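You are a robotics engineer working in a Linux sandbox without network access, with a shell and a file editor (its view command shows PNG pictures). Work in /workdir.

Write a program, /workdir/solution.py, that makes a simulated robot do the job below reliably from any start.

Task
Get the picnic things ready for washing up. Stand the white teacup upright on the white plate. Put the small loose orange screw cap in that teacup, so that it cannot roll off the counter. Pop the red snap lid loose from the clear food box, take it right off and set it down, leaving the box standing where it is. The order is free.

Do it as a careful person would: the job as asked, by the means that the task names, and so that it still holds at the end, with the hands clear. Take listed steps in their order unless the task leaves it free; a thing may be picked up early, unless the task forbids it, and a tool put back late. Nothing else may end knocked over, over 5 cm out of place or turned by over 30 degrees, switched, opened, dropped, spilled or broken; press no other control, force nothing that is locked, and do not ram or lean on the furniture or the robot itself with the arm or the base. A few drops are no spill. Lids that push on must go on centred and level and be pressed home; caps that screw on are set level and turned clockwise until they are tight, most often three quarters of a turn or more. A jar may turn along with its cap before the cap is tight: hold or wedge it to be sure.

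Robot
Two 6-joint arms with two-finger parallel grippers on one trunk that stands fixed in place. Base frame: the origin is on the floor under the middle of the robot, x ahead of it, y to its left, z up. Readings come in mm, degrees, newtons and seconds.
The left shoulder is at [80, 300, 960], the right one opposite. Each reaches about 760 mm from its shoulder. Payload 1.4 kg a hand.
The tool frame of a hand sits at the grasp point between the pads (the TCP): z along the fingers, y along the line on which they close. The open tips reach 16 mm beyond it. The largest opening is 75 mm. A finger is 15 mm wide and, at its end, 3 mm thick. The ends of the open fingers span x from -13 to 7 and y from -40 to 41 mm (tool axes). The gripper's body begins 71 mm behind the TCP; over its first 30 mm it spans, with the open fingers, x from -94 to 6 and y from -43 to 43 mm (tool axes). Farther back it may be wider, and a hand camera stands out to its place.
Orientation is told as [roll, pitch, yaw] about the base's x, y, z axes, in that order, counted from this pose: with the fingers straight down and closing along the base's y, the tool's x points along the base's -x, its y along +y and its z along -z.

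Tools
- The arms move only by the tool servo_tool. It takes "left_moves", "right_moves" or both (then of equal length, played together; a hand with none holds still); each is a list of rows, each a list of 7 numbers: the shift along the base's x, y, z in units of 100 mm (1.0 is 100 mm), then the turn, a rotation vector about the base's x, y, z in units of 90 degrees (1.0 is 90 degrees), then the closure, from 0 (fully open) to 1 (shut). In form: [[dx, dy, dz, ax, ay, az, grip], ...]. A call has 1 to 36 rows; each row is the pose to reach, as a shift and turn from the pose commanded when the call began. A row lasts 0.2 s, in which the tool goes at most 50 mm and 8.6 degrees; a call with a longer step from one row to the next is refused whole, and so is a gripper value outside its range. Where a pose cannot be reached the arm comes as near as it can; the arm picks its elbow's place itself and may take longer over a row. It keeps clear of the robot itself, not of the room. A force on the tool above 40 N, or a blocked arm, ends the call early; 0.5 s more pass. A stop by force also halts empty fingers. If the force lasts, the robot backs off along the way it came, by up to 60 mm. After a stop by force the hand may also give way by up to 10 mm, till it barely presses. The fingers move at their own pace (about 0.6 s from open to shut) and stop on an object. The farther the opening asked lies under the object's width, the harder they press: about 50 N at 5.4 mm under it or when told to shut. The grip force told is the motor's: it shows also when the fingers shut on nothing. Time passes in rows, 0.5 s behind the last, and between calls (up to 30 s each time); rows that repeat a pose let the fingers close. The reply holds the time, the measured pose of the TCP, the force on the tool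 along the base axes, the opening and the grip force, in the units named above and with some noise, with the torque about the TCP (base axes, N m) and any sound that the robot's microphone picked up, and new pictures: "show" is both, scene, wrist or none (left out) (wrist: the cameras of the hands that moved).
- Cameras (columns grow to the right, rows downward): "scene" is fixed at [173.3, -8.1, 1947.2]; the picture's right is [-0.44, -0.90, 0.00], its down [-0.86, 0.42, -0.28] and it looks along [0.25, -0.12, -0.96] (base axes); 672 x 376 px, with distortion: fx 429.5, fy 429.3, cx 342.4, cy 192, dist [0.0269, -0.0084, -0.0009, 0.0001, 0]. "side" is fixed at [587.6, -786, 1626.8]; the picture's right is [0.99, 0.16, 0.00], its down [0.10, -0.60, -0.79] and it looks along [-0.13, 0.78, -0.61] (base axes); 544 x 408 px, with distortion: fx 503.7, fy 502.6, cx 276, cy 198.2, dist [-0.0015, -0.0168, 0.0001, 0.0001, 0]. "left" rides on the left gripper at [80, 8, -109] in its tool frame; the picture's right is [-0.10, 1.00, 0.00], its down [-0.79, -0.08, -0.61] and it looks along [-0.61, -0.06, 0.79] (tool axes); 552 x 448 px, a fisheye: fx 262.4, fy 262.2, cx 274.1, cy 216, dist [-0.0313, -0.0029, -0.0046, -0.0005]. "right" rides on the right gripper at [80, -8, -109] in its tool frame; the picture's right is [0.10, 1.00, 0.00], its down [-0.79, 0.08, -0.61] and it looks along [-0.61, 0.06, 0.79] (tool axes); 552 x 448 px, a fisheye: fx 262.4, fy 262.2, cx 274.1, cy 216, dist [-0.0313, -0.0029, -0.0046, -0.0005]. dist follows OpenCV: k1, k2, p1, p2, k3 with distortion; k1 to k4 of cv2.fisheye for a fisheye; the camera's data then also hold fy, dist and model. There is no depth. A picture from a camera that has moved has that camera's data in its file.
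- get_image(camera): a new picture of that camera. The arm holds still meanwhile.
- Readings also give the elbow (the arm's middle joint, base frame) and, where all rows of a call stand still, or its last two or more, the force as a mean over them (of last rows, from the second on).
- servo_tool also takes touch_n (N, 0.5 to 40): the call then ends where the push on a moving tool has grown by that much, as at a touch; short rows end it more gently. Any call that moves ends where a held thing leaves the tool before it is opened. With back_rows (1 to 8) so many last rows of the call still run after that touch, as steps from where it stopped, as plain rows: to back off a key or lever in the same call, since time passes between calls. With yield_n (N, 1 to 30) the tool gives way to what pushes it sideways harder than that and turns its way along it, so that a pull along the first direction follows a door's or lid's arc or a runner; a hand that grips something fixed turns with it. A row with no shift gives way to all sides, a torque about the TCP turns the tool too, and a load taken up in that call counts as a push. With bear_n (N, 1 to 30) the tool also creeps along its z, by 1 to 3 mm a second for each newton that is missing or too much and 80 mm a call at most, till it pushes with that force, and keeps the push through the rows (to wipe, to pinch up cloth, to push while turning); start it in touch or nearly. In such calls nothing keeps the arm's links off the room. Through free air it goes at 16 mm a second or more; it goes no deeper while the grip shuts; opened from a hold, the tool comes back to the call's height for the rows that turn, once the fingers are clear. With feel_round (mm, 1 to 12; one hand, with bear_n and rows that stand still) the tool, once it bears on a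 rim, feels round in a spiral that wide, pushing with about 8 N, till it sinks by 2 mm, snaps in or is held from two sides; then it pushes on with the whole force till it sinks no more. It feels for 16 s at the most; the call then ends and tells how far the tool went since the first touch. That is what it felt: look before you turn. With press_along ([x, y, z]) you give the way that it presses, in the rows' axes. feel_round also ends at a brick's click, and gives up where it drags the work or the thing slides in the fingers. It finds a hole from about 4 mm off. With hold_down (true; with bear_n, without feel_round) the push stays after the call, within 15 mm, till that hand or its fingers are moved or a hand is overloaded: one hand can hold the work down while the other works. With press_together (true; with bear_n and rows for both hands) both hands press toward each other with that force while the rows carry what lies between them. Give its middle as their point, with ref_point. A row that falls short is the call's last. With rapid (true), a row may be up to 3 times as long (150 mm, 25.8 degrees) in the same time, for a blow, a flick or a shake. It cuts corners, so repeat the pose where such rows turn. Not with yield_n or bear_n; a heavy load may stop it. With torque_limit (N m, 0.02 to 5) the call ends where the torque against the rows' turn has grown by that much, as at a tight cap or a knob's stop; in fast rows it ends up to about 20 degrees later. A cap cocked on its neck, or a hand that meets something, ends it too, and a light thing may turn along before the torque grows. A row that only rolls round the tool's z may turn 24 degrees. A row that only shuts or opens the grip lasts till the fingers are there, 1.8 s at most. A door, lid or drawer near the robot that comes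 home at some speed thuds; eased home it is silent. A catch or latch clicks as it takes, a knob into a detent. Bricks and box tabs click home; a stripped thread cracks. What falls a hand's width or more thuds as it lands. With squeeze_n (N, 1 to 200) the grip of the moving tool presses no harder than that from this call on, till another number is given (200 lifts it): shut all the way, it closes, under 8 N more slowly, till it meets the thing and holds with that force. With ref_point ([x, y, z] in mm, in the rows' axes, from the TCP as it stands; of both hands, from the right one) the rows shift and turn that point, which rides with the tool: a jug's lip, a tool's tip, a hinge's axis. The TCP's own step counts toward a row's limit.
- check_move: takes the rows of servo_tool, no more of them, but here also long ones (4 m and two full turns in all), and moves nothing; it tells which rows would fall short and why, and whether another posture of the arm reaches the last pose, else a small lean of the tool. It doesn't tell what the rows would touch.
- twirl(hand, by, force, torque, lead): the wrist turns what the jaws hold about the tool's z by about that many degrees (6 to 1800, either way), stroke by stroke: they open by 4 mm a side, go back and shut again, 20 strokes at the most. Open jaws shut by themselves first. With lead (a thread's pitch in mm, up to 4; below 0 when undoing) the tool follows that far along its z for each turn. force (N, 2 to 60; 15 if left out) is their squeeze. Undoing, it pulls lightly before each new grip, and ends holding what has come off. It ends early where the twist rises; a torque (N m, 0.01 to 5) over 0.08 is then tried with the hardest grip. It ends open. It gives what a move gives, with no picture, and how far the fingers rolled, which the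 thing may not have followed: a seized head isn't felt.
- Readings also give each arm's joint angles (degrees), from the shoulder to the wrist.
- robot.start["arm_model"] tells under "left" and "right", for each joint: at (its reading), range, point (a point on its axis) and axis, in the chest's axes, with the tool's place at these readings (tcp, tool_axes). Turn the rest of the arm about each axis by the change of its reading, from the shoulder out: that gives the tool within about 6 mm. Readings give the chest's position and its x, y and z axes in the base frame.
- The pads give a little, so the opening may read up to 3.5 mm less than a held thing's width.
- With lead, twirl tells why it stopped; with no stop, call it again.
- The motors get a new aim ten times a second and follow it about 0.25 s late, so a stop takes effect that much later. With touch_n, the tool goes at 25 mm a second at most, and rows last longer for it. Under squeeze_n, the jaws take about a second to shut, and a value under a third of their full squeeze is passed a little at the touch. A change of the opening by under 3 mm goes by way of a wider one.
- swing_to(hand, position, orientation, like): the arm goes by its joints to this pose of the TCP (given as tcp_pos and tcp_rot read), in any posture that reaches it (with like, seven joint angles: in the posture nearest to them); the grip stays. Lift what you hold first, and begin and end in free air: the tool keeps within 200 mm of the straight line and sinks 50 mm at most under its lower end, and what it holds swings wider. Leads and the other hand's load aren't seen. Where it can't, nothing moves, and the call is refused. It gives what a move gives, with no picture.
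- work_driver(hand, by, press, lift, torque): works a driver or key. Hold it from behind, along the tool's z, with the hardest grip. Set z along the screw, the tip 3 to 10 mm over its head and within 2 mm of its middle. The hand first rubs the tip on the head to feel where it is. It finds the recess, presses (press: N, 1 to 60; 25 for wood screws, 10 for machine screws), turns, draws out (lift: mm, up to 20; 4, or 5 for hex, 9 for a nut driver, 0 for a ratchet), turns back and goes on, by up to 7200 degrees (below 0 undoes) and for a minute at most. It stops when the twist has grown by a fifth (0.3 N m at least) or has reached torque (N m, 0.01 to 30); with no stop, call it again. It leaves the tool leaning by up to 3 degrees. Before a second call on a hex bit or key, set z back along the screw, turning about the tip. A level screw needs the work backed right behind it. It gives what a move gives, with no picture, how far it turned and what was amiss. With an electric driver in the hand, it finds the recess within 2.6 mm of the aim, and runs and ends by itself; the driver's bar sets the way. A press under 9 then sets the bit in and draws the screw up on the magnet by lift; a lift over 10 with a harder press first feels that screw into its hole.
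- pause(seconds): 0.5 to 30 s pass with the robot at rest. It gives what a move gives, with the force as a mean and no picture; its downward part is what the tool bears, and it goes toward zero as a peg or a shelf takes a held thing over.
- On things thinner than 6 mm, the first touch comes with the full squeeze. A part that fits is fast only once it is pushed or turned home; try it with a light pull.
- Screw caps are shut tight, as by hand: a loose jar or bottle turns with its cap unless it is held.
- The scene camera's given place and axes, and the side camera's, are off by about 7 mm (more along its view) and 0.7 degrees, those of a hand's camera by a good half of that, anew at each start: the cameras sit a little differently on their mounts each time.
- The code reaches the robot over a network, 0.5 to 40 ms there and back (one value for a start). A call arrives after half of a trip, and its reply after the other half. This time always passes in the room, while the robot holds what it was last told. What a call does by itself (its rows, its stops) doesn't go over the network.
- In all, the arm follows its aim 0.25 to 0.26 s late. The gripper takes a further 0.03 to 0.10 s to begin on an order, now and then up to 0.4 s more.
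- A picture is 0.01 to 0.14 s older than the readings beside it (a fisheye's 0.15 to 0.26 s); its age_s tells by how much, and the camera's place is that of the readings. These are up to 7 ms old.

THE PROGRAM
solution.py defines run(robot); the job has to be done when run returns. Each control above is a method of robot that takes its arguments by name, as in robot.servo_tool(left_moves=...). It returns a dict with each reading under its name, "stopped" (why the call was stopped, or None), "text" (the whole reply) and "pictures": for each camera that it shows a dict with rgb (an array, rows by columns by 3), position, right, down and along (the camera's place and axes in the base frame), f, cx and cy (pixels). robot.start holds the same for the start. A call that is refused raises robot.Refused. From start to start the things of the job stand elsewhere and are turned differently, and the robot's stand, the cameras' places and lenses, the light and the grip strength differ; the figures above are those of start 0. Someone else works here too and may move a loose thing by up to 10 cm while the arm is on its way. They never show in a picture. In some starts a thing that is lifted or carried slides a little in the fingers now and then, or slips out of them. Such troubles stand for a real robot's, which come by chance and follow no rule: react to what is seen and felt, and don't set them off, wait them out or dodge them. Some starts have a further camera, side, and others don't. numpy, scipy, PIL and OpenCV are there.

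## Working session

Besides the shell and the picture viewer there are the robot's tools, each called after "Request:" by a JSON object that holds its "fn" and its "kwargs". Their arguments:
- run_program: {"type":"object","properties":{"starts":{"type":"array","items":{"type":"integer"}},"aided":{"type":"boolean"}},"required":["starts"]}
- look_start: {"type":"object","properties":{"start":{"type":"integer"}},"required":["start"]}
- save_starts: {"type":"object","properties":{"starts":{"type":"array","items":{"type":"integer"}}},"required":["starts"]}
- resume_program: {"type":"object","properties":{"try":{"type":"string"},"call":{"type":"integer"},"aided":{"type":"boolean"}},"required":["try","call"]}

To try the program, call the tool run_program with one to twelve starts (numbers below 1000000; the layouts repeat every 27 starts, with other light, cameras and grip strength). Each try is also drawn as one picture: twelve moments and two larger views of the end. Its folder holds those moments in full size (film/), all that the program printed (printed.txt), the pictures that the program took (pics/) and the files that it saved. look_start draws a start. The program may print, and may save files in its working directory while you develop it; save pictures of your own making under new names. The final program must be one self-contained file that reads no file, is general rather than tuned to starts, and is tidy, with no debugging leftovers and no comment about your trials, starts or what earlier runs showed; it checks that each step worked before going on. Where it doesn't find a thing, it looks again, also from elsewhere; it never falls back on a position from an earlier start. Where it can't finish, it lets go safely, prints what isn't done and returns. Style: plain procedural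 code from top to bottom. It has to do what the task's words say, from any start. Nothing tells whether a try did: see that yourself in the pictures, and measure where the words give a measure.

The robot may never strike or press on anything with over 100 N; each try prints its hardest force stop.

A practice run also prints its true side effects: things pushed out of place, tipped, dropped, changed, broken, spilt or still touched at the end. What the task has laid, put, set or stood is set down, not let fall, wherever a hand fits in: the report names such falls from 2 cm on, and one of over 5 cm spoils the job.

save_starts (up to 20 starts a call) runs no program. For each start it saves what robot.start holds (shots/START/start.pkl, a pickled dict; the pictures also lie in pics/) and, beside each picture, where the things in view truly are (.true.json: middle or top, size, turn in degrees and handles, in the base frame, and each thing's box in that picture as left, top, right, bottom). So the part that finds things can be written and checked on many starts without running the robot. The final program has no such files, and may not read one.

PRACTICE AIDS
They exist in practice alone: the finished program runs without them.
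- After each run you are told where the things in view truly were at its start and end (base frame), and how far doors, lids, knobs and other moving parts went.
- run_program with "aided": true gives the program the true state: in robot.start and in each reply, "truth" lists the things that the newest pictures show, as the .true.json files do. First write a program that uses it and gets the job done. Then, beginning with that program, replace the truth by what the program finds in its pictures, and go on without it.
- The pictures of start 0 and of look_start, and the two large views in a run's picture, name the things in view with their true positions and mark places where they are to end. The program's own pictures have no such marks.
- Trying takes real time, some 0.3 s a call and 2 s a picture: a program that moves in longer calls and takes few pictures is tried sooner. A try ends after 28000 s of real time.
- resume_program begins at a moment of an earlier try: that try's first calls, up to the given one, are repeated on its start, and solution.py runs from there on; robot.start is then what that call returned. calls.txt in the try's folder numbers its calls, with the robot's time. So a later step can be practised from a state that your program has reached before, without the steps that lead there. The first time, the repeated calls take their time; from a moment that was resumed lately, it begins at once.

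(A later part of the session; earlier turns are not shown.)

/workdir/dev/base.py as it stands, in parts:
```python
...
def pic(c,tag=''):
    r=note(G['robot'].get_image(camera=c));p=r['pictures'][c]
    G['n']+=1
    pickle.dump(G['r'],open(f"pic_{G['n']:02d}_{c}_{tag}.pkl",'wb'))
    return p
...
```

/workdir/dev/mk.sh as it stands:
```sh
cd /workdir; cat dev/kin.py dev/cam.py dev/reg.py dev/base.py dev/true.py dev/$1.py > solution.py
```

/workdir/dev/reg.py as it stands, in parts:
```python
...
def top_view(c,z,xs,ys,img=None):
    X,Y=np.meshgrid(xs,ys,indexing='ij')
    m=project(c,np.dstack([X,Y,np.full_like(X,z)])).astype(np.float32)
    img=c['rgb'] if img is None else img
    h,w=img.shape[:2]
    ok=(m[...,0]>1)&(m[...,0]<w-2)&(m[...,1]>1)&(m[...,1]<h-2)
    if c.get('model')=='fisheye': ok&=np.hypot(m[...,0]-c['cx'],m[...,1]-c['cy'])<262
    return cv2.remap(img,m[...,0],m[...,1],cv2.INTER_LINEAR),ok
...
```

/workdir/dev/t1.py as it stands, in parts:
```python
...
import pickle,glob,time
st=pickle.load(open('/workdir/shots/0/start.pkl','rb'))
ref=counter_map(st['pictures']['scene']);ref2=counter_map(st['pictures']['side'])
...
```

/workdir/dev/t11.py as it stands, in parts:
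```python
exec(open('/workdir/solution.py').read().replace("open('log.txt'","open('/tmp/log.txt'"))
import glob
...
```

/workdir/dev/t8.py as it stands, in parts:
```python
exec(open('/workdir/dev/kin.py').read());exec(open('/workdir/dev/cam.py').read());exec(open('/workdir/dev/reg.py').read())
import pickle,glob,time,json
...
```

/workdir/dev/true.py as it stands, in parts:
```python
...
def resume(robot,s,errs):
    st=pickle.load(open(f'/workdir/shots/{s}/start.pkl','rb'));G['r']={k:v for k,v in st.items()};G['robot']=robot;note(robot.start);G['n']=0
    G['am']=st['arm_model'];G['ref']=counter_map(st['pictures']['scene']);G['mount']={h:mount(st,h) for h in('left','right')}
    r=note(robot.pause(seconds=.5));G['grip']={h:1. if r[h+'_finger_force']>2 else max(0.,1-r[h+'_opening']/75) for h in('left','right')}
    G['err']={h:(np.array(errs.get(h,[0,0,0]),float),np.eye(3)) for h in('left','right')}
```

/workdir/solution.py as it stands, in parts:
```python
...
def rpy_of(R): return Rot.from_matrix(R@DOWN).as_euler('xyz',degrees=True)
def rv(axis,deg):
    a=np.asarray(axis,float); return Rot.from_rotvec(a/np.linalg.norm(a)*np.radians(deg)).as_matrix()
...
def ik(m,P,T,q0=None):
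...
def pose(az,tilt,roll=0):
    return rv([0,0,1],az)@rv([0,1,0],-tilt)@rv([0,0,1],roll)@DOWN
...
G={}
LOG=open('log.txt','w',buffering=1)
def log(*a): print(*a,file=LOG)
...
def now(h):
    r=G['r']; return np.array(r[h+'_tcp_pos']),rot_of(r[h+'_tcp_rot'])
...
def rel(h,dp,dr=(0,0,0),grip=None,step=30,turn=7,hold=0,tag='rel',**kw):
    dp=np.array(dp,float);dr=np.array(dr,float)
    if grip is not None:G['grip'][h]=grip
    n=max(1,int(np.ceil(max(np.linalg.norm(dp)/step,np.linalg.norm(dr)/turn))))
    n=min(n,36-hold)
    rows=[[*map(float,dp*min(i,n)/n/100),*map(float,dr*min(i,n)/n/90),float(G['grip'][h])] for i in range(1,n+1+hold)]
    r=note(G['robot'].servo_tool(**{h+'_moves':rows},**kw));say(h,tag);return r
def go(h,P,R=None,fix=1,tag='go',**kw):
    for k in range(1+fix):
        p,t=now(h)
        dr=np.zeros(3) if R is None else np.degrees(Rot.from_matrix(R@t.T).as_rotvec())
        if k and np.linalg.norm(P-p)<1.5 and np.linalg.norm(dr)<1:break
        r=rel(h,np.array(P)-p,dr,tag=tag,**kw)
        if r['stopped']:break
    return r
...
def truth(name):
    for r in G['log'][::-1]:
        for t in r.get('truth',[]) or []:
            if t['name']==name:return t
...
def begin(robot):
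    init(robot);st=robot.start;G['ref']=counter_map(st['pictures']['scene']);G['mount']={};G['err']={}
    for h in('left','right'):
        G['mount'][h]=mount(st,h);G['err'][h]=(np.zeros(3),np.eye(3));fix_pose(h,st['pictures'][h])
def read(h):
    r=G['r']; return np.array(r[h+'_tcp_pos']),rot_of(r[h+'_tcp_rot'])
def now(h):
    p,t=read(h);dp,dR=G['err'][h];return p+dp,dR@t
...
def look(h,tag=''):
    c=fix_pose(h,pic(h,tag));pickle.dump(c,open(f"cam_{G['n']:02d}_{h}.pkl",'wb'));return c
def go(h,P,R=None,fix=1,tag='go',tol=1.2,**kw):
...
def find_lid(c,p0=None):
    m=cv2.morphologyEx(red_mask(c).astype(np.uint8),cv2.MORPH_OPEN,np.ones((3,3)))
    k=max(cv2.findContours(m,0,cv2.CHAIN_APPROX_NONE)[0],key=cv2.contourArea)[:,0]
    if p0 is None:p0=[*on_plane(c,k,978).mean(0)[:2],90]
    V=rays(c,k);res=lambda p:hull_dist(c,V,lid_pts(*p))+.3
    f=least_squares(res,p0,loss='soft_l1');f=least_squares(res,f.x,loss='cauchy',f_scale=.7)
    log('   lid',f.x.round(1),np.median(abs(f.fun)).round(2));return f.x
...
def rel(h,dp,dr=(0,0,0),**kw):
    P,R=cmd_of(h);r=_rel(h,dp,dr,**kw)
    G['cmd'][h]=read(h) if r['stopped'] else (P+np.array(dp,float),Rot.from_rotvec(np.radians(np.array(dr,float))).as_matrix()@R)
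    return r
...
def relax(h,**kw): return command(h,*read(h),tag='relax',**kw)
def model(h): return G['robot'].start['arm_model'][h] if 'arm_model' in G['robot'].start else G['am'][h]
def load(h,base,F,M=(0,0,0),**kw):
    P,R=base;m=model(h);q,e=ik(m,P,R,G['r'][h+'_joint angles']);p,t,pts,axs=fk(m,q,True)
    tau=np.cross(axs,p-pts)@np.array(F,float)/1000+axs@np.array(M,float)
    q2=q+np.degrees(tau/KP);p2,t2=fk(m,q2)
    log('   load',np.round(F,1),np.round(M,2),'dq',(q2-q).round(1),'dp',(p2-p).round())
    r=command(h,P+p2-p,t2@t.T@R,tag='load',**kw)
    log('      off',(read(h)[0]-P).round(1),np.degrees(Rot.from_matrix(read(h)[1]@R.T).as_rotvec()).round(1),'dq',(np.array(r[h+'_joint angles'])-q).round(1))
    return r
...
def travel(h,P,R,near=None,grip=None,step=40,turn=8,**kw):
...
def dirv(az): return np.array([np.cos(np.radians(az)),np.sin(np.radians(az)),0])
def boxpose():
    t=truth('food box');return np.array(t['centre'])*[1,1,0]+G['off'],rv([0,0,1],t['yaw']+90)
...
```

Request:
{"fn": "run_program", "kwargs": {"starts": [0], "aided": true}}

```text
start 0: the program ran to its end; ended at 112 s after 92 calls; force stops 0; side effects: none; picture: runs/018_start0/film.png
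truly, at the start (base frame, mm): teacup middle [444.0, 112.0, 945.0], turned -178.0 degrees; side plate middle [620.0, -10.0, 924.0], turned -90.0 degrees; orange bottle cap middle [481.0, -83.0, 922.0], turned 51.0 degrees; food box middle [580.0, -250.0, 944.0], turned -90.0 degrees; blue snack bag middle [482.0, 606.0, 940.0], turned 166.0 degrees; lid middle [580.0, -250.0, 973.0], turned -90.0 degrees; towel drawer middle [629.0, 399.0, 783.0], slid to -0.0 (shut 0.0, open 450.0)
truly, at the end (base frame, mm): teacup middle [444.0, 112.0, 945.0], turned -178.0 degrees; side plate middle [620.0, -10.0, 924.0], turned -90.0 degrees; orange bottle cap middle [481.0, -83.0, 922.0], turned 51.0 degrees; food box middle [601.0, -231.0, 944.0], turned -88.0 degrees; lid middle [601.0, -231.0, 973.0], turned -88.0 degrees; kitchen scale tare button middle [694.0, -375.0, 933.0], slid to -0.0 (shut 0.0, open 2.0); kitchen scale middle [780.0, -320.0, 923.0], turned -90.0 degrees; slice of bread middle [719.0, -520.0, 933.0]; bread board middle [720.0, -520.0, 920.0], turned -90.0 degrees; kettle switch middle [783.0, -88.0, 952.0], turned to 0.0 degrees (shut 0.0, open 14.0); blue snack bag middle [482.0, 606.0, 940.0], turned 166.0 degrees; cereal bowl middle [920.0, -500.0, 948.0], turned -90.0 degrees; jar of rice middle [965.0, -250.0, 993.0], turned -90.0 degrees; oil bottle middle [975.0, -360.0, 1023.0], turned -90.0 degrees; kettle middle [880.0, -63.0, 1028.0], turned -90.0 degrees; toaster cancel button middle [735.0, -700.0, 952.0], slid to -0.0 (shut 0.0, open 2.0)
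truly, parts that move: towel drawer slides from 0 (shut) to 450 (open) mm: -0 at the start, -0 to -0 on the way, -0 at the end; kitchen scale tare button slides from 0 (shut) to 2 (open) mm: -0 at the start, -0 to -0 on the way, -0 at the end; kettle switch turns from 0 (shut) to 14 (open) degrees: 0 at the start, 0 to 0 on the way, 0 at the end; toaster cancel button slides from 0 (shut) to 2 (open) mm: -0 at the start, -0 to -0 on the way, -0 at the end
W 66 skew 22.5 z 931 ([[-42.4, -44.4, 921.7], [26.7, -73.7, 921.1]], 23, 0) [0. 0.]
    5 60.7 5.9 ([[-37.1, -40.9, 920.4], [18.3, -65.7, 920.5]], 24, 0) [2. 0.]
    15 60.5 12.9 ([[-37.0, -42.3, 921.2], [18.0, -67.5, 921.5]], 24, 0) [2. 0.]
    30 59.9 28.2 ([[-36.6, -42.5, 921.3], [17.8, -67.4, 921.5]], 24, 0) [2. 0.]
    200 55.3 49.4 ([[-36.7, -49.7, 921.2], [14.7, -70.1, 921.4]], 21, 1) [7. 5.]
W 66 skew 22.5 z 931 ([[-42.8, -43.1, 924.7], [26.4, -72.4, 924.0]], 23, 0) [0. 0.]
    20 60.0 17.7 ([[-37.0, -44.0, 926.9], [17.4, -69.3, 927.2]], 25, 0) [2. 0.]
W 71 skew 22.5 z 931 ([[-39.7, -34.9, 923.8], [29.4, -63.5, 923.2]], 23, 0) [0. 0.]
    7 66.3 7.0 ([[-37.6, -34.9, 923.5], [23.5, -60.7, 922.9]], 23, 0) [2. 0.]
    25 65.8 22.6 ([[-37.6, -35.5, 923.4], [22.9, -61.4, 922.7]], 24, 0) [2. 0.]
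W 62 skew 22.5 z 931 ([[-44.4, -46.5, 923.0], [24.5, -75.7, 922.6]], 23, 0) [0. 0.]
    7 1.0 0.1 ([[-16.9, -72.4, 922.9], [-16.0, -72.8, 922.9]], 25, 0) [ 4. 12.]
    25 1.0 0.0 ([[-16.8, -72.4, 923.2], [-15.9, -72.8, 923.2]], 25, 0) [ 4. 12.]
W 66 skew 28 z 931 ([[-40.8, -37.0, 926.1], [25.5, -72.2, 926.4]], 28, 0) [0. 0.]
    7 61.8 9.3 ([[-37.9, -38.5, 925.8], [15.7, -69.3, 926.1]], 30, 0) [2. 0.]
    25 59.1 23.2 ([[-37.9, -43.5, 925.6], [15.3, -69.2, 926.0]], 26, 0) [6. 2.]
W 66 skew 22.5 z 938 ([[-42.7, -40.6, 927.0], [26.5, -69.1, 926.4]], 23, 0) [0. 0.]
    7 63.0 5.6 ([[-37.8, -42.4, 928.3], [20.5, -66.3, 928.1]], 22, 0) [ 0. -1.]
    25 61.9 22.3 ([[-37.0, -42.4, 928.2], [20.3, -65.8, 927.9]], 22, 0) [ 0. -1.]
```

```bash
cd /workdir; cat > dev/t10.py <<'EOF'
exec(open('/workdir/solution.py').read().replace("open('log.txt'","open('/tmp/log.txt'"))
s=pickle.load(open('/workdir/shots/0/start.pkl','rb'))
m=s['arm_model']['right']
for by in(-150,-200,-250,-300,-350):
  for dx in(0,15):
    o=[]
    for tilt in (38,33,28,22):
        ok=[];q=[-17,45,0,60,60,50,95]
        for az in range(40,91,1):
            R=pose(az,tilt,180);M=np.array([580+dx,by,921])+rv([0,0,1],az-67.5)@np.array([-6,-46,0])
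            q2,e=ik(m,M-R@np.array([7,0,13]),R,q)
            if e<1 and q2[3]>10 and q2[4]<86 and q2[6]<116: ok.append(az);q=q2
        o.append((tilt,min(ok),max(ok)) if ok else None)
    print(by,dx,o)
EOF
python3 dev/t10.py
cat > dev/e12.py <<'EOF'
def inbox(h):
    O,B=boxpose();p,t=now(h);w=G['r'][h+'_opening']/2
    return [((p+t@np.array([7,s*w,13.])-O)@B).round(1).tolist() for s in(-1,1)],round(truth('food box')['yaw']+180-(rpy_of(t)[2]+180)),truth('food box')['tilt']
def run(robot):
    begin(robot);h='right'
    L=find_lid(robot.start['pictures']['scene'])
    travel(h,[430,L[1],1060],pose(0,40));L=find_lid(look(h),L);O=np.array([L[0],L[1],0]);G['off']=O-np.array(truth('food box')['centre'])*[1,1,0]
    travel(h,O+[-45,-120,1010],pose(62,38,180));look(h);go(h,O+[-30,-100,945],pose(66,36,180),fix=0);look(h)
    az=67.5;R=pose(az,36,180);a=dirv(az);c=dirv(az-90);P=O+[-6,-46.5,922]-R@np.array([7,0,13])
    go(h,P-25*a,R,fix=1);look(h)
    go(h,P-8*a,R,fix=1,step=8);go(h,P,R,fix=1,step=4);look(h);print(inbox(h),(boxpose()[0]-O)[:2])
    for f in (6,25):
        r=rel(h,[0,0,0],grip=1,hold=6,tag='shut',squeeze_n=f);look(h);print('   ',f,r[h+'_opening'],r[h+'_finger_force'],inbox(h),(boxpose()[0]-O)[:2])
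    for i in range(12):
        r=rel(h,[0,0,-1.5],-2*c,turn=1,ref_point=list(map(float,read(h)[1]@np.array([7,0,13]))),tag='lever');look(h)
        print(i,rpy_of(now(h)[1]).round(1),r[h+'_opening'],r[h+'_wrist_torque'],inbox(h),(boxpose()[0]-O)[:2],'reach' in r['text'],'pop' in r['text'])
        if 'pop' in r['text']:print([l for l in r['text'].split('\n') if 'pop' in l],[k for k in r if 'left' not in k and 'right' not in k]);break
EOF
sh dev/mk.sh e12
```

```text
-150 0 [(38, 65, 84), (33, 65, 83), (28, 66, 81), (22, 66, 79)]
-150 15 [(38, 66, 81), (33, 65, 79), (28, 66, 78), (22, 66, 75)]
-200 0 [(38, 60, 80), (33, 60, 80), (28, 60, 79), (22, 61, 77)]
-200 15 [(38, 60, 78), (33, 60, 77), (28, 60, 75), (22, 61, 73)]
-250 0 [(38, 54, 76), (33, 54, 75), (28, 54, 75), (22, 55, 73)]
-250 15 [(38, 54, 73), (33, 54, 73), (28, 55, 71), (22, 55, 69)]
-300 0 [(38, 48, 71), (33, 48, 70), (28, 49, 70), (22, 49, 68)]
-300 15 [(38, 49, 68), (33, 49, 68), (28, 49, 67), (22, 50, 65)]
-350 0 [(38, 43, 65), (33, 43, 64), (28, 43, 64), (22, 44, 62)]
-350 15 [(38, 44, 63), (33, 44, 62), (28, 44, 61), (22, 45, 59)]
```

Request:
{"fn": "run_program", "kwargs": {"starts": [0], "aided": true}}

```text
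start 0: the program ran to its end; ended at 31 s after 26 calls; force stops 0; side effects: food box is still touched; food box/cap is still touched; picture: runs/019_start0/film.png
truly, at the start (base frame, mm): teacup middle [444.0, 112.0, 945.0], turned -178.0 degrees; side plate middle [620.0, -10.0, 924.0], turned -90.0 degrees; orange bottle cap middle [481.0, -83.0, 922.0], turned 51.0 degrees; food box middle [580.0, -250.0, 944.0], turned -90.0 degrees; blue snack bag middle [482.0, 606.0, 940.0], turned 166.0 degrees; lid middle [580.0, -250.0, 973.0], turned -90.0 degrees; towel drawer middle [629.0, 399.0, 783.0], slid to -0.0 (shut 0.0, open 450.0)
truly, at the end (base frame, mm): teacup middle [444.0, 112.0, 945.0], turned -178.0 degrees; side plate middle [620.0, -10.0, 924.0], turned -90.0 degrees; orange bottle cap middle [481.0, -83.0, 922.0], turned 51.0 degrees; food box middle [579.0, -247.0, 944.0], turned -90.0 degrees; lid middle [579.0, -246.0, 975.0], turned -90.0 degrees; kitchen scale tare button middle [694.0, -375.0, 933.0], slid to -0.0 (shut 0.0, open 2.0); kitchen scale middle [780.0, -320.0, 923.0], turned -90.0 degrees; slice of bread middle [719.0, -520.0, 933.0]; bread board middle [720.0, -520.0, 920.0], turned -90.0 degrees; kettle switch middle [783.0, -88.0, 952.0], turned to 0.0 degrees (shut 0.0, open 14.0); blue snack bag middle [482.0, 606.0, 940.0], turned 166.0 degrees; cereal bowl middle [920.0, -500.0, 948.0], turned -90.0 degrees; kettle middle [880.0, -63.0, 1028.0], turned -90.0 degrees; jar of rice middle [965.0, -250.0, 993.0], turned -90.0 degrees; kettle base middle [880.0, -32.0, 925.0], turned -90.0 degrees; oil bottle middle [975.0, -360.0, 1023.0], turned -90.0 degrees
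truly, parts that move: towel drawer slides from 0 (shut) to 450 (open) mm: -0 at the start, -0 to -0 on the way, -0 at the end; kitchen scale tare button slides from 0 (shut) to 2 (open) mm: -0 at the start, -0 to -0 on the way, -0 at the end; kettle switch turns from 0 (shut) to 14 (open) degrees: 0 at the start, 0 to 0 on the way, 0 at the end; toaster cancel button slides from 0 (shut) to 2 (open) mm: -0 at the start, -0 to -0 on the way, -0 at the end
([[-40.1, -28.9, 921.7], [29.5, -56.9, 921.6]], 22, 0) [-1.  2.]
    6 70.6 8.3 ([[-37.6, -29.9, 920.8], [27.9, -56.3, 920.4]], 22, 0) [-1.  3.]
    25 70.2 22.8 ([[-37.3, -30.7, 921.2], [27.7, -57.2, 921.0]], 22, 0) [-1.  3.]
0 [  -0.3   35.4 -112.3] 70.1 [0.08, -0.1, 0.0] ([[-37.6, -30.4, 921.8], [27.3, -56.8, 921.5]], 22, 0) [-1.  2.] False False
1 [  -0.3   34.3 -112. ] 70.1 [0.04, -0.22, 0.09] ([[-37.8, -31.1, 921.1], [27.3, -57.2, 920.8]], 22, 0) [-1.  3.] False False
2 [  -0.2   32.  -111.9] 70.0 [0.09, -0.13, 0.0] ([[-37.0, -31.0, 921.1], [28.0, -57.0, 920.9]], 22, 0) [-2.  3.] False False
3 [-1.000e-01  3.000e+01 -1.117e+02] 69.7 [0.14, -0.09, 0.01] ([[-37.8, -30.7, 920.4], [27.0, -56.4, 920.3]], 22, 0) [-1.  3.] False True
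['heard: pop'] ['stopped', 'text', 't', 'chest position', 'chest axes', 'heard', 'truth', 'pictures']
```

```bash
cd /workdir; tail -1 runs/019_start0/calls.txt; tail -3 runs/019_start0/log.txt | cut -c1-150; cat > dev/e13.py <<'EOF'
def st(tag):
    r=G['r'];print(tag,now('right')[0].round(1),r['right_opening'],*[f"{n} {truth(n)['centre']} {truth(n)['yaw']} {truth(n)['tilt']}" for n in('lid','food box')],r.get('heard'),r['stopped'])
def run(robot):
    resume(robot,0,{'right':[12,12,-8]});h='right';look(h);st('start');a=dirv(67.5);c=dirv(-22.5)
    rel(h,[0,0,4],5*c,turn=2,ref_point=list(map(float,read(h)[1]@np.array([7,0,13]))));st('unlever')
    rel(h,[0,0,0],grip=0,hold=2);st('open')
    rel(h,-40*a+[0,0,8],step=10);rel(h,-15*a+[0,0,70]);st('away')
    travel(h,[460,-260,1060],pose(0,45,-90));L=find_lid(look(h));O=np.array([L[0],L[1],0]);st('look')
    R=pose(0,80,-90);tip=R@np.array([3,0,13.5])
    travel(h,O+[-70,0,1010]-tip,R,grip=.5);look(h)
    go(h,O+[-65,0,973]-tip,R,fix=1);look(h);st('front')
    go(h,O+[-41,0,973]-tip,R,fix=2,step=6);look(h);st('in')
    rel(h,[0,0,0],grip=1,hold=6,tag='shut',squeeze_n=12);look(h);st('shut')
    for i in range(8):
        rel(h,[0,0,5],step=3);st('lift')
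    look(h);pic('side')
EOF
sh dev/mk.sh e13
```

```text
26 31.3 s get_image
lever        t=31.3 r p=[567.9, -306.8, 937.4] r=[5.0, 29.8, -110.3] F=[-4.1, -0.3, 1.2] T=[0.14, -0.09, 0.01] o=69.7 f=24.8 stop=None
       heard: pop
   look right 71 true [ 577.4 -291.   928.1] [-1.000e-01  3.000e+01 -1.117e+02] moved [-0.3  0.3 -0.4]
```

Request:
{"fn": "resume_program", "kwargs": {"try": "019_start0", "call": 26, "aided": true}}

```text
start 0: the program ran to its end; ended at 60 s after 27 calls; force stops 0; side effects: food box is still touched; food box/cap is still touched; picture: runs/020_start0/film.png
truly, at the start (base frame, mm): teacup middle [444.0, 112.0, 945.0], turned -178.0 degrees; side plate middle [620.0, -10.0, 924.0], turned -90.0 degrees; orange bottle cap middle [481.0, -83.0, 922.0], turned 51.0 degrees; food box middle [580.0, -250.0, 944.0], turned -90.0 degrees; blue snack bag middle [482.0, 606.0, 940.0], turned 166.0 degrees; lid middle [580.0, -250.0, 973.0], turned -90.0 degrees; towel drawer middle [629.0, 399.0, 783.0], slid to -0.0 (shut 0.0, open 450.0)
truly, at the end (base frame, mm): teacup middle [444.0, 112.0, 945.0], turned -178.0 degrees; side plate middle [620.0, -10.0, 924.0], turned -90.0 degrees; orange bottle cap middle [481.0, -83.0, 922.0], turned 51.0 degrees; food box middle [570.0, -245.0, 952.0], turned -90.0 degrees; lid middle [578.0, -245.0, 988.0], turned -90.0 degrees; kitchen scale tare button middle [694.0, -375.0, 933.0], slid to -0.0 (shut 0.0, open 2.0); kitchen scale middle [780.0, -320.0, 923.0], turned -90.0 degrees; kettle switch middle [783.0, -88.0, 952.0], turned to 0.0 degrees (shut 0.0, open 14.0); slice of bread middle [719.0, -520.0, 933.0]; bread board middle [720.0, -520.0,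 920.0], turned -90.0 degrees; blue snack bag middle [482.0, 606.0, 940.0], turned 166.0 degrees; kettle middle [880.0, -63.0, 1028.0], turned -90.0 degrees; towel drawer middle [629.0, 399.0, 783.0], slid to -0.0 (shut 0.0, open 450.0); kettle base middle [880.0, -32.0, 925.0], turned -90.0 degrees; kettle lid middle [881.0, -35.0, 1129.0], turned to -0.0 degrees (shut 0.0, open 82.0); jar of rice middle [965.0, -250.0, 993.0], turned -90.0 degrees
truly, parts that move: towel drawer slides from 0 (shut) to 450 (open) mm: -0 at the start, -0 to -0 on the way, -0 at the end; kitchen scale tare button slides from 0 (shut) to 2 (open) mm: -0 at the start, -0 to -0 on the way, -0 at the end; kettle switch turns from 0 (shut) to 14 (open) degrees: 0 at the start, 0 to 0 on the way, 0 at the end; toaster cancel button slides from 0 (shut) to 2 (open) mm: -0 at the start, -0 to -0 on the way, -0 at the end; kettle lid turns from 0 (shut) to 82 (open) degrees: -0 at the start, -0 to -0 on the way, -0 at the end
start [ 577.6 -291.4  929.1] 69.5 lid [579.0, -246.0, 975.0] -90.0 0 food box [579.0, -247.0, 944.0] -90.0 0 None None
unlever [ 577.8 -292.1  928.6] 69.2 lid [580.0, -245.0, 975.0] -90.0 0 food box [580.0, -245.0, 945.0] -90.0 0 None None
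open [ 577.3 -292.1  928.3] 74.8 lid [580.0, -245.0, 975.0] -90.0 0 food box [580.0, -245.0, 944.0] -90.0 0 None None
away [ 559.  -342.6 1001.9] 74.9 lid [580.0, -245.0, 975.0] -90.0 0 food box [580.0, -245.0, 944.0] -90.0 0 None None
look [ 458.2 -268.4 1046. ] 74.9 lid [580.0, -245.0, 975.0] -90.0 0 food box [580.0, -245.0, 944.0] -90.0 0 None None
front [ 510.7 -234.3  974.5] 37.7 lid [580.0, -245.0, 975.0] -90.0 0 food box [580.0, -245.0, 944.0] -90.0 0 None None
in [ 533.8 -233.6  976.2] 37.7 lid [580.0, -245.0, 975.0] -90.0 0 food box [580.0, -245.0, 944.0] -90.0 0 None None
shut [ 534.2 -233.3  976.4] 17.2 lid [580.0, -245.0, 975.0] -90.0 0 food box [580.0, -245.0, 944.0] -90.0 0 None None
lift [ 535.1 -233.4  977. ] 17.2 lid [581.0, -245.0, 975.0] -90.0 1 food box [580.0, -245.0, 945.0] -90.0 1 None None
lift [ 534.3 -232.8  979.3] 17.2 lid [580.0, -245.0, 976.0] -90.0 1 food box [580.0, -245.0, 944.0] -90.0 0 None None
lift [ 534.  -233.1  980.3] 17.2 lid [579.0, -245.0, 977.0] -90.0 2 food box [579.0, -245.0, 945.0] -90.0 1 None None
lift [ 533.8 -233.5  982.2] 17.1 lid [579.0, -245.0, 977.0] -90.0 3 food box [578.0, -245.0, 945.0] -90.0 2 None None
lift [ 533.5 -233.3  985.6] 17.0 lid [579.0, -245.0, 979.0] -90.0 5 food box [577.0, -245.0, 947.0] -90.0 4 None None
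lift [ 533.8 -232.3  989.2] 16.6 lid [579.0, -245.0, 980.0] -90.0 8 food box [576.0, -245.0, 948.0] -90.0 7 None None
lift [ 534.  -232.8  992.6] 16.5 lid [579.0, -245.0, 982.0] -90.0 9 food box [574.0, -245.0, 950.0] -90.0 9 None None
lift [ 533.6 -233.2  998.6] 16.5 lid [578.0, -245.0, 988.0] -90.0 10 food box [570.0, -245.0, 952.0] -90.0 15 None None
```

```bash
cd /workdir; cat runs/020_start0/calls.txt | tail -19 | tr '\n' ';'; grep look runs/020_start0/log.txt | cut -c1-110; python3 - <<'EOF'
import cv2,glob,numpy as np
fs=sorted(glob.glob('/workdir/runs/020_start0/pics/*right.png'))
ims=[cv2.resize(cv2.imread(f)[170:420,150:420],None,fx=2,fy=2,interpolation=cv2.INTER_CUBIC) for f in fs[-3:]]
cv2.imwrite('/workdir/dev/a.png',np.hstack([np.rot90(i,1) for i in ims]))
EOF
```

```text
35 43.4 s servo_tool;36 43.4 s get_image;37 44.8 s servo_tool;38 44.8 s get_image;39 46.6 s servo_tool;40 47.4 s servo_tool;41 47.4 s get_image;42 51.2 s servo_tool;43 51.2 s get_image;44 52.5 s servo_tool;45 53.5 s servo_tool;46 54.4 s servo_tool;47 55.3 s servo_tool;48 56.2 s servo_tool;49 57.2 s servo_tool;50 58.1 s servo_tool;51 59.0 s servo_tool;52 59.0 s get_image;53 59.5 s get_image;   look right 84 true [ 577.6 -291.4  929.1] [ 1.000e-01  3.020e+01 -1.117e+02] moved [-2.4  3.3 -0.5]
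   look right 109 true [ 458.2 -268.4 1046. ] [ 42.2  -0.3 -91.2] moved [ 3.2 -6.6 -8.9]
   look right 53 true [ 517.3 -234.1 1008.8] [ 80.8  -2.3 -90.3] moved [12.6  0.2 -8.2]
   look right 28 true [ 510.7 -234.3  974.5] [ 79.7  -0.1 -90.1] moved [ 0.4 -0.6 -0.9]
   look right 32 true [ 533.8 -233.6  976.2] [ 80.3  -0.  -90.5] moved [0.5 1.4 1.2]
   look right 34 true [ 534.2 -233.3  976.4] [ 80.5  -0.1 -90.2] moved [ 0.1  0.1 -0.1]
   look right 52 true [ 531.8 -233.4  996.8] [ 77.2  -0.1 -90. ] moved [-1.7 -0.2 -1.7]
```

View /workdir/dev/a.png

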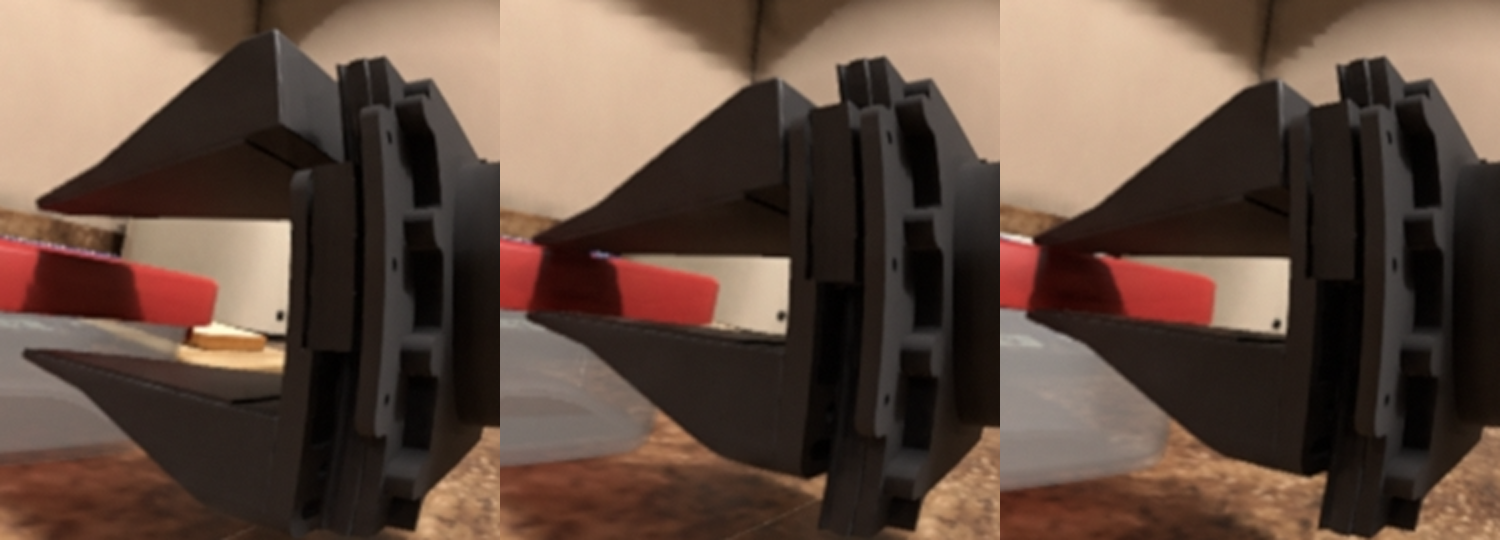

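```bash
cd /workdir; cat > dev/e13.py <<'EOF'
def st(tag):
    r=G['r'];print(tag,now('right')[0].round(1),r['right_opening'],*[f"{n} {truth(n)['centre']} {truth(n)['yaw']} {truth(n)['tilt']}" for n in('lid','food box')],r.get('heard'),r['stopped'])
def run(robot):
    resume(robot,0,{'right':[27,12,-25]});h='right';look(h);look(h);st('start');O=np.array([588.4,-234,0])
    R=pose(0,80,-90);tip=R@np.array([3,0,13.5])
    go(h,O+[-48,0,975]-tip,R,fix=0,step=6);look(h);go(h,O+[-45,0,975]-tip,R,fix=2,tol=.6);look(h);st('in')
    rel(h,[0,0,0],grip=1,hold=6,tag='shut',squeeze_n=12);st('shut')
    for i in range(10):
        rel(h,[0,0,6],step=3);st('lift')
    look(h);pic('side')
EOF
sh dev/mk.sh e13
```

```text
(no output)
```

Request:
{"fn": "resume_program", "kwargs": {"try": "020_start0", "call": 38, "aided": true}}

```text
start 0: the program ran to its end; ended at 65 s after 22 calls; force stops 0; side effects: food box/cap is still touched; picture: runs/021_start0/film.png
truly, at the start (base frame, mm): teacup middle [444.0, 112.0, 945.0], turned -178.0 degrees; side plate middle [620.0, -10.0, 924.0], turned -90.0 degrees; orange bottle cap middle [481.0, -83.0, 922.0], turned 51.0 degrees; food box middle [580.0, -250.0, 944.0], turned -90.0 degrees; blue snack bag middle [482.0, 606.0, 940.0], turned 166.0 degrees; lid middle [580.0, -250.0, 973.0], turned -90.0 degrees; towel drawer middle [629.0, 399.0, 783.0], slid to -0.0 (shut 0.0, open 450.0)
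truly, at the end (base frame, mm): teacup middle [444.0, 112.0, 945.0], turned -178.0 degrees; side plate middle [620.0, -10.0, 924.0], turned -90.0 degrees; orange bottle cap middle [481.0, -83.0, 922.0], turned 51.0 degrees; food box middle [579.0, -245.0, 944.0], turned -90.0 degrees; lid middle [579.0, -245.0, 1022.0], turned -90.0 degrees; kitchen scale tare button middle [694.0, -375.0, 933.0], slid to -0.0 (shut 0.0, open 2.0); kitchen scale middle [780.0, -320.0, 923.0], turned -90.0 degrees; kettle switch middle [783.0, -88.0, 952.0], turned to 0.0 degrees (shut 0.0, open 14.0); slice of bread middle [719.0, -520.0, 933.0]; bread board middle [720.0, -520.0, 920.0], turned -90.0 degrees; blue snack bag middle [482.0, 606.0, 940.0], turned 166.0 degrees; kettle middle [880.0, -63.0, 1028.0], turned -90.0 degrees; towel drawer middle [629.0, 399.0, 783.0], slid to -0.0 (shut 0.0, open 450.0); kettle lid middle [881.0, -35.0, 1129.0], turned to -0.0 degrees (shut 0.0, open 82.0); kettle base middle [880.0, -32.0, 925.0], turned -90.0 degrees; jar of rice middle [965.0, -250.0, 993.0], turned -90.0 degrees
truly, parts that move: towel drawer slides from 0 (shut) to 450 (open) mm: -0 at the start, -0 to -0 on the way, -0 at the end; kitchen scale tare button slides from 0 (shut) to 2 (open) mm: -0 at the start, -0 to -0 on the way, -0 at the end; kettle switch turns from 0 (shut) to 14 (open) degrees: 0 at the start, 0 to 0 on the way, 0 at the end; toaster cancel button slides from 0 (shut) to 2 (open) mm: -0 at the start, -0 to -0 on the way, -0 at the end; kettle lid turns from 0 (shut) to 82 (open) degrees: -0 at the start, -0 to -0 on the way, -0 at the end
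start [ 510.6 -233.8  975.4] 37.7 lid [580.0, -245.0, 975.0] -90.0 0 food box [580.0, -245.0, 944.0] -90.0 0 None None
in [ 530.1 -236.8  977.1] 37.7 lid [580.0, -245.0, 975.0] -90.0 0 food box [580.0, -245.0, 944.0] -90.0 0 None None
shut [ 530.7 -236.6  976.9] 16.6 lid [580.0, -245.0, 975.0] -90.0 0 food box [580.0, -245.0, 944.0] -90.0 0 None None
lift [ 530.3 -236.6  978. ] 16.6 lid [580.0, -245.0, 975.0] -90.0 0 food box [580.0, -245.0, 944.0] -90.0 0 None None
lift [ 530.6 -236.1  979.7] 16.6 lid [579.0, -245.0, 976.0] -90.0 1 food box [579.0, -245.0, 944.0] -90.0 0 None None
lift [ 530.  -235.9  986. ] 16.6 lid [579.0, -245.0, 982.0] -90.0 1 food box [579.0, -245.0, 944.0] -90.0 0 None None
lift [ 529.9 -235.9  991.1] 16.6 lid [579.0, -245.0, 987.0] -90.0 1 food box [579.0, -245.0, 944.0] -90.0 0 None None
lift [ 530.8 -236.2  997.4] 16.6 lid [580.0, -245.0, 993.0] -90.0 1 food box [579.0, -245.0, 944.0] -90.0 0 None None
lift [ 531.  -236.4 1004.1] 16.6 lid [580.0, -245.0, 1000.0] -90.0 1 food box [579.0, -245.0, 944.0] -90.0 0 None None
lift [ 530.1 -236.5 1009. ] 16.6 lid [579.0, -245.0, 1005.0] -90.0 1 food box [579.0, -245.0, 944.0] -90.0 0 None None
lift [ 530.1 -235.2 1014.1] 16.6 lid [579.0, -245.0, 1010.0] -90.0 1 food box [579.0, -245.0, 944.0] -90.0 0 None None
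lift [ 530.4 -235.9 1020.5] 16.6 lid [579.0, -245.0, 1017.0] -90.0 1 food box [579.0, -245.0, 944.0] -90.0 0 None None
lift [ 530.4 -236.4 1026.2] 16.6 lid [579.0, -245.0, 1022.0] -90.0 1 food box [579.0, -245.0, 944.0] -90.0 0 None None
```

```bash
cd /workdir; cat > dev/t12.py <<'EOF'
exec(open('/workdir/dev/kin.py').read());exec(open('/workdir/dev/cam.py').read());exec(open('/workdir/dev/reg.py').read())
import pickle
ims=[]
for s in range(0,40,2):
    c=pickle.load(open(f'/workdir/shots/{s}/start.pkl','rb'))['pictures']['scene']
    g,ok=top_view(c,945,np.arange(820,340,-2.6),np.arange(520,-620,-2.6));g=g[:,:,::-1].copy();cv2.putText(g,str(s),(3,180),0,.5,(0,255,255),1);ims.append(g)
cv2.imwrite('/workdir/dev/a.png',np.vstack([np.hstack(ims[i*4:i*4+4]) for i in range(5)]))
EOF
python3 dev/t12.py
```

```text
(no output)
```

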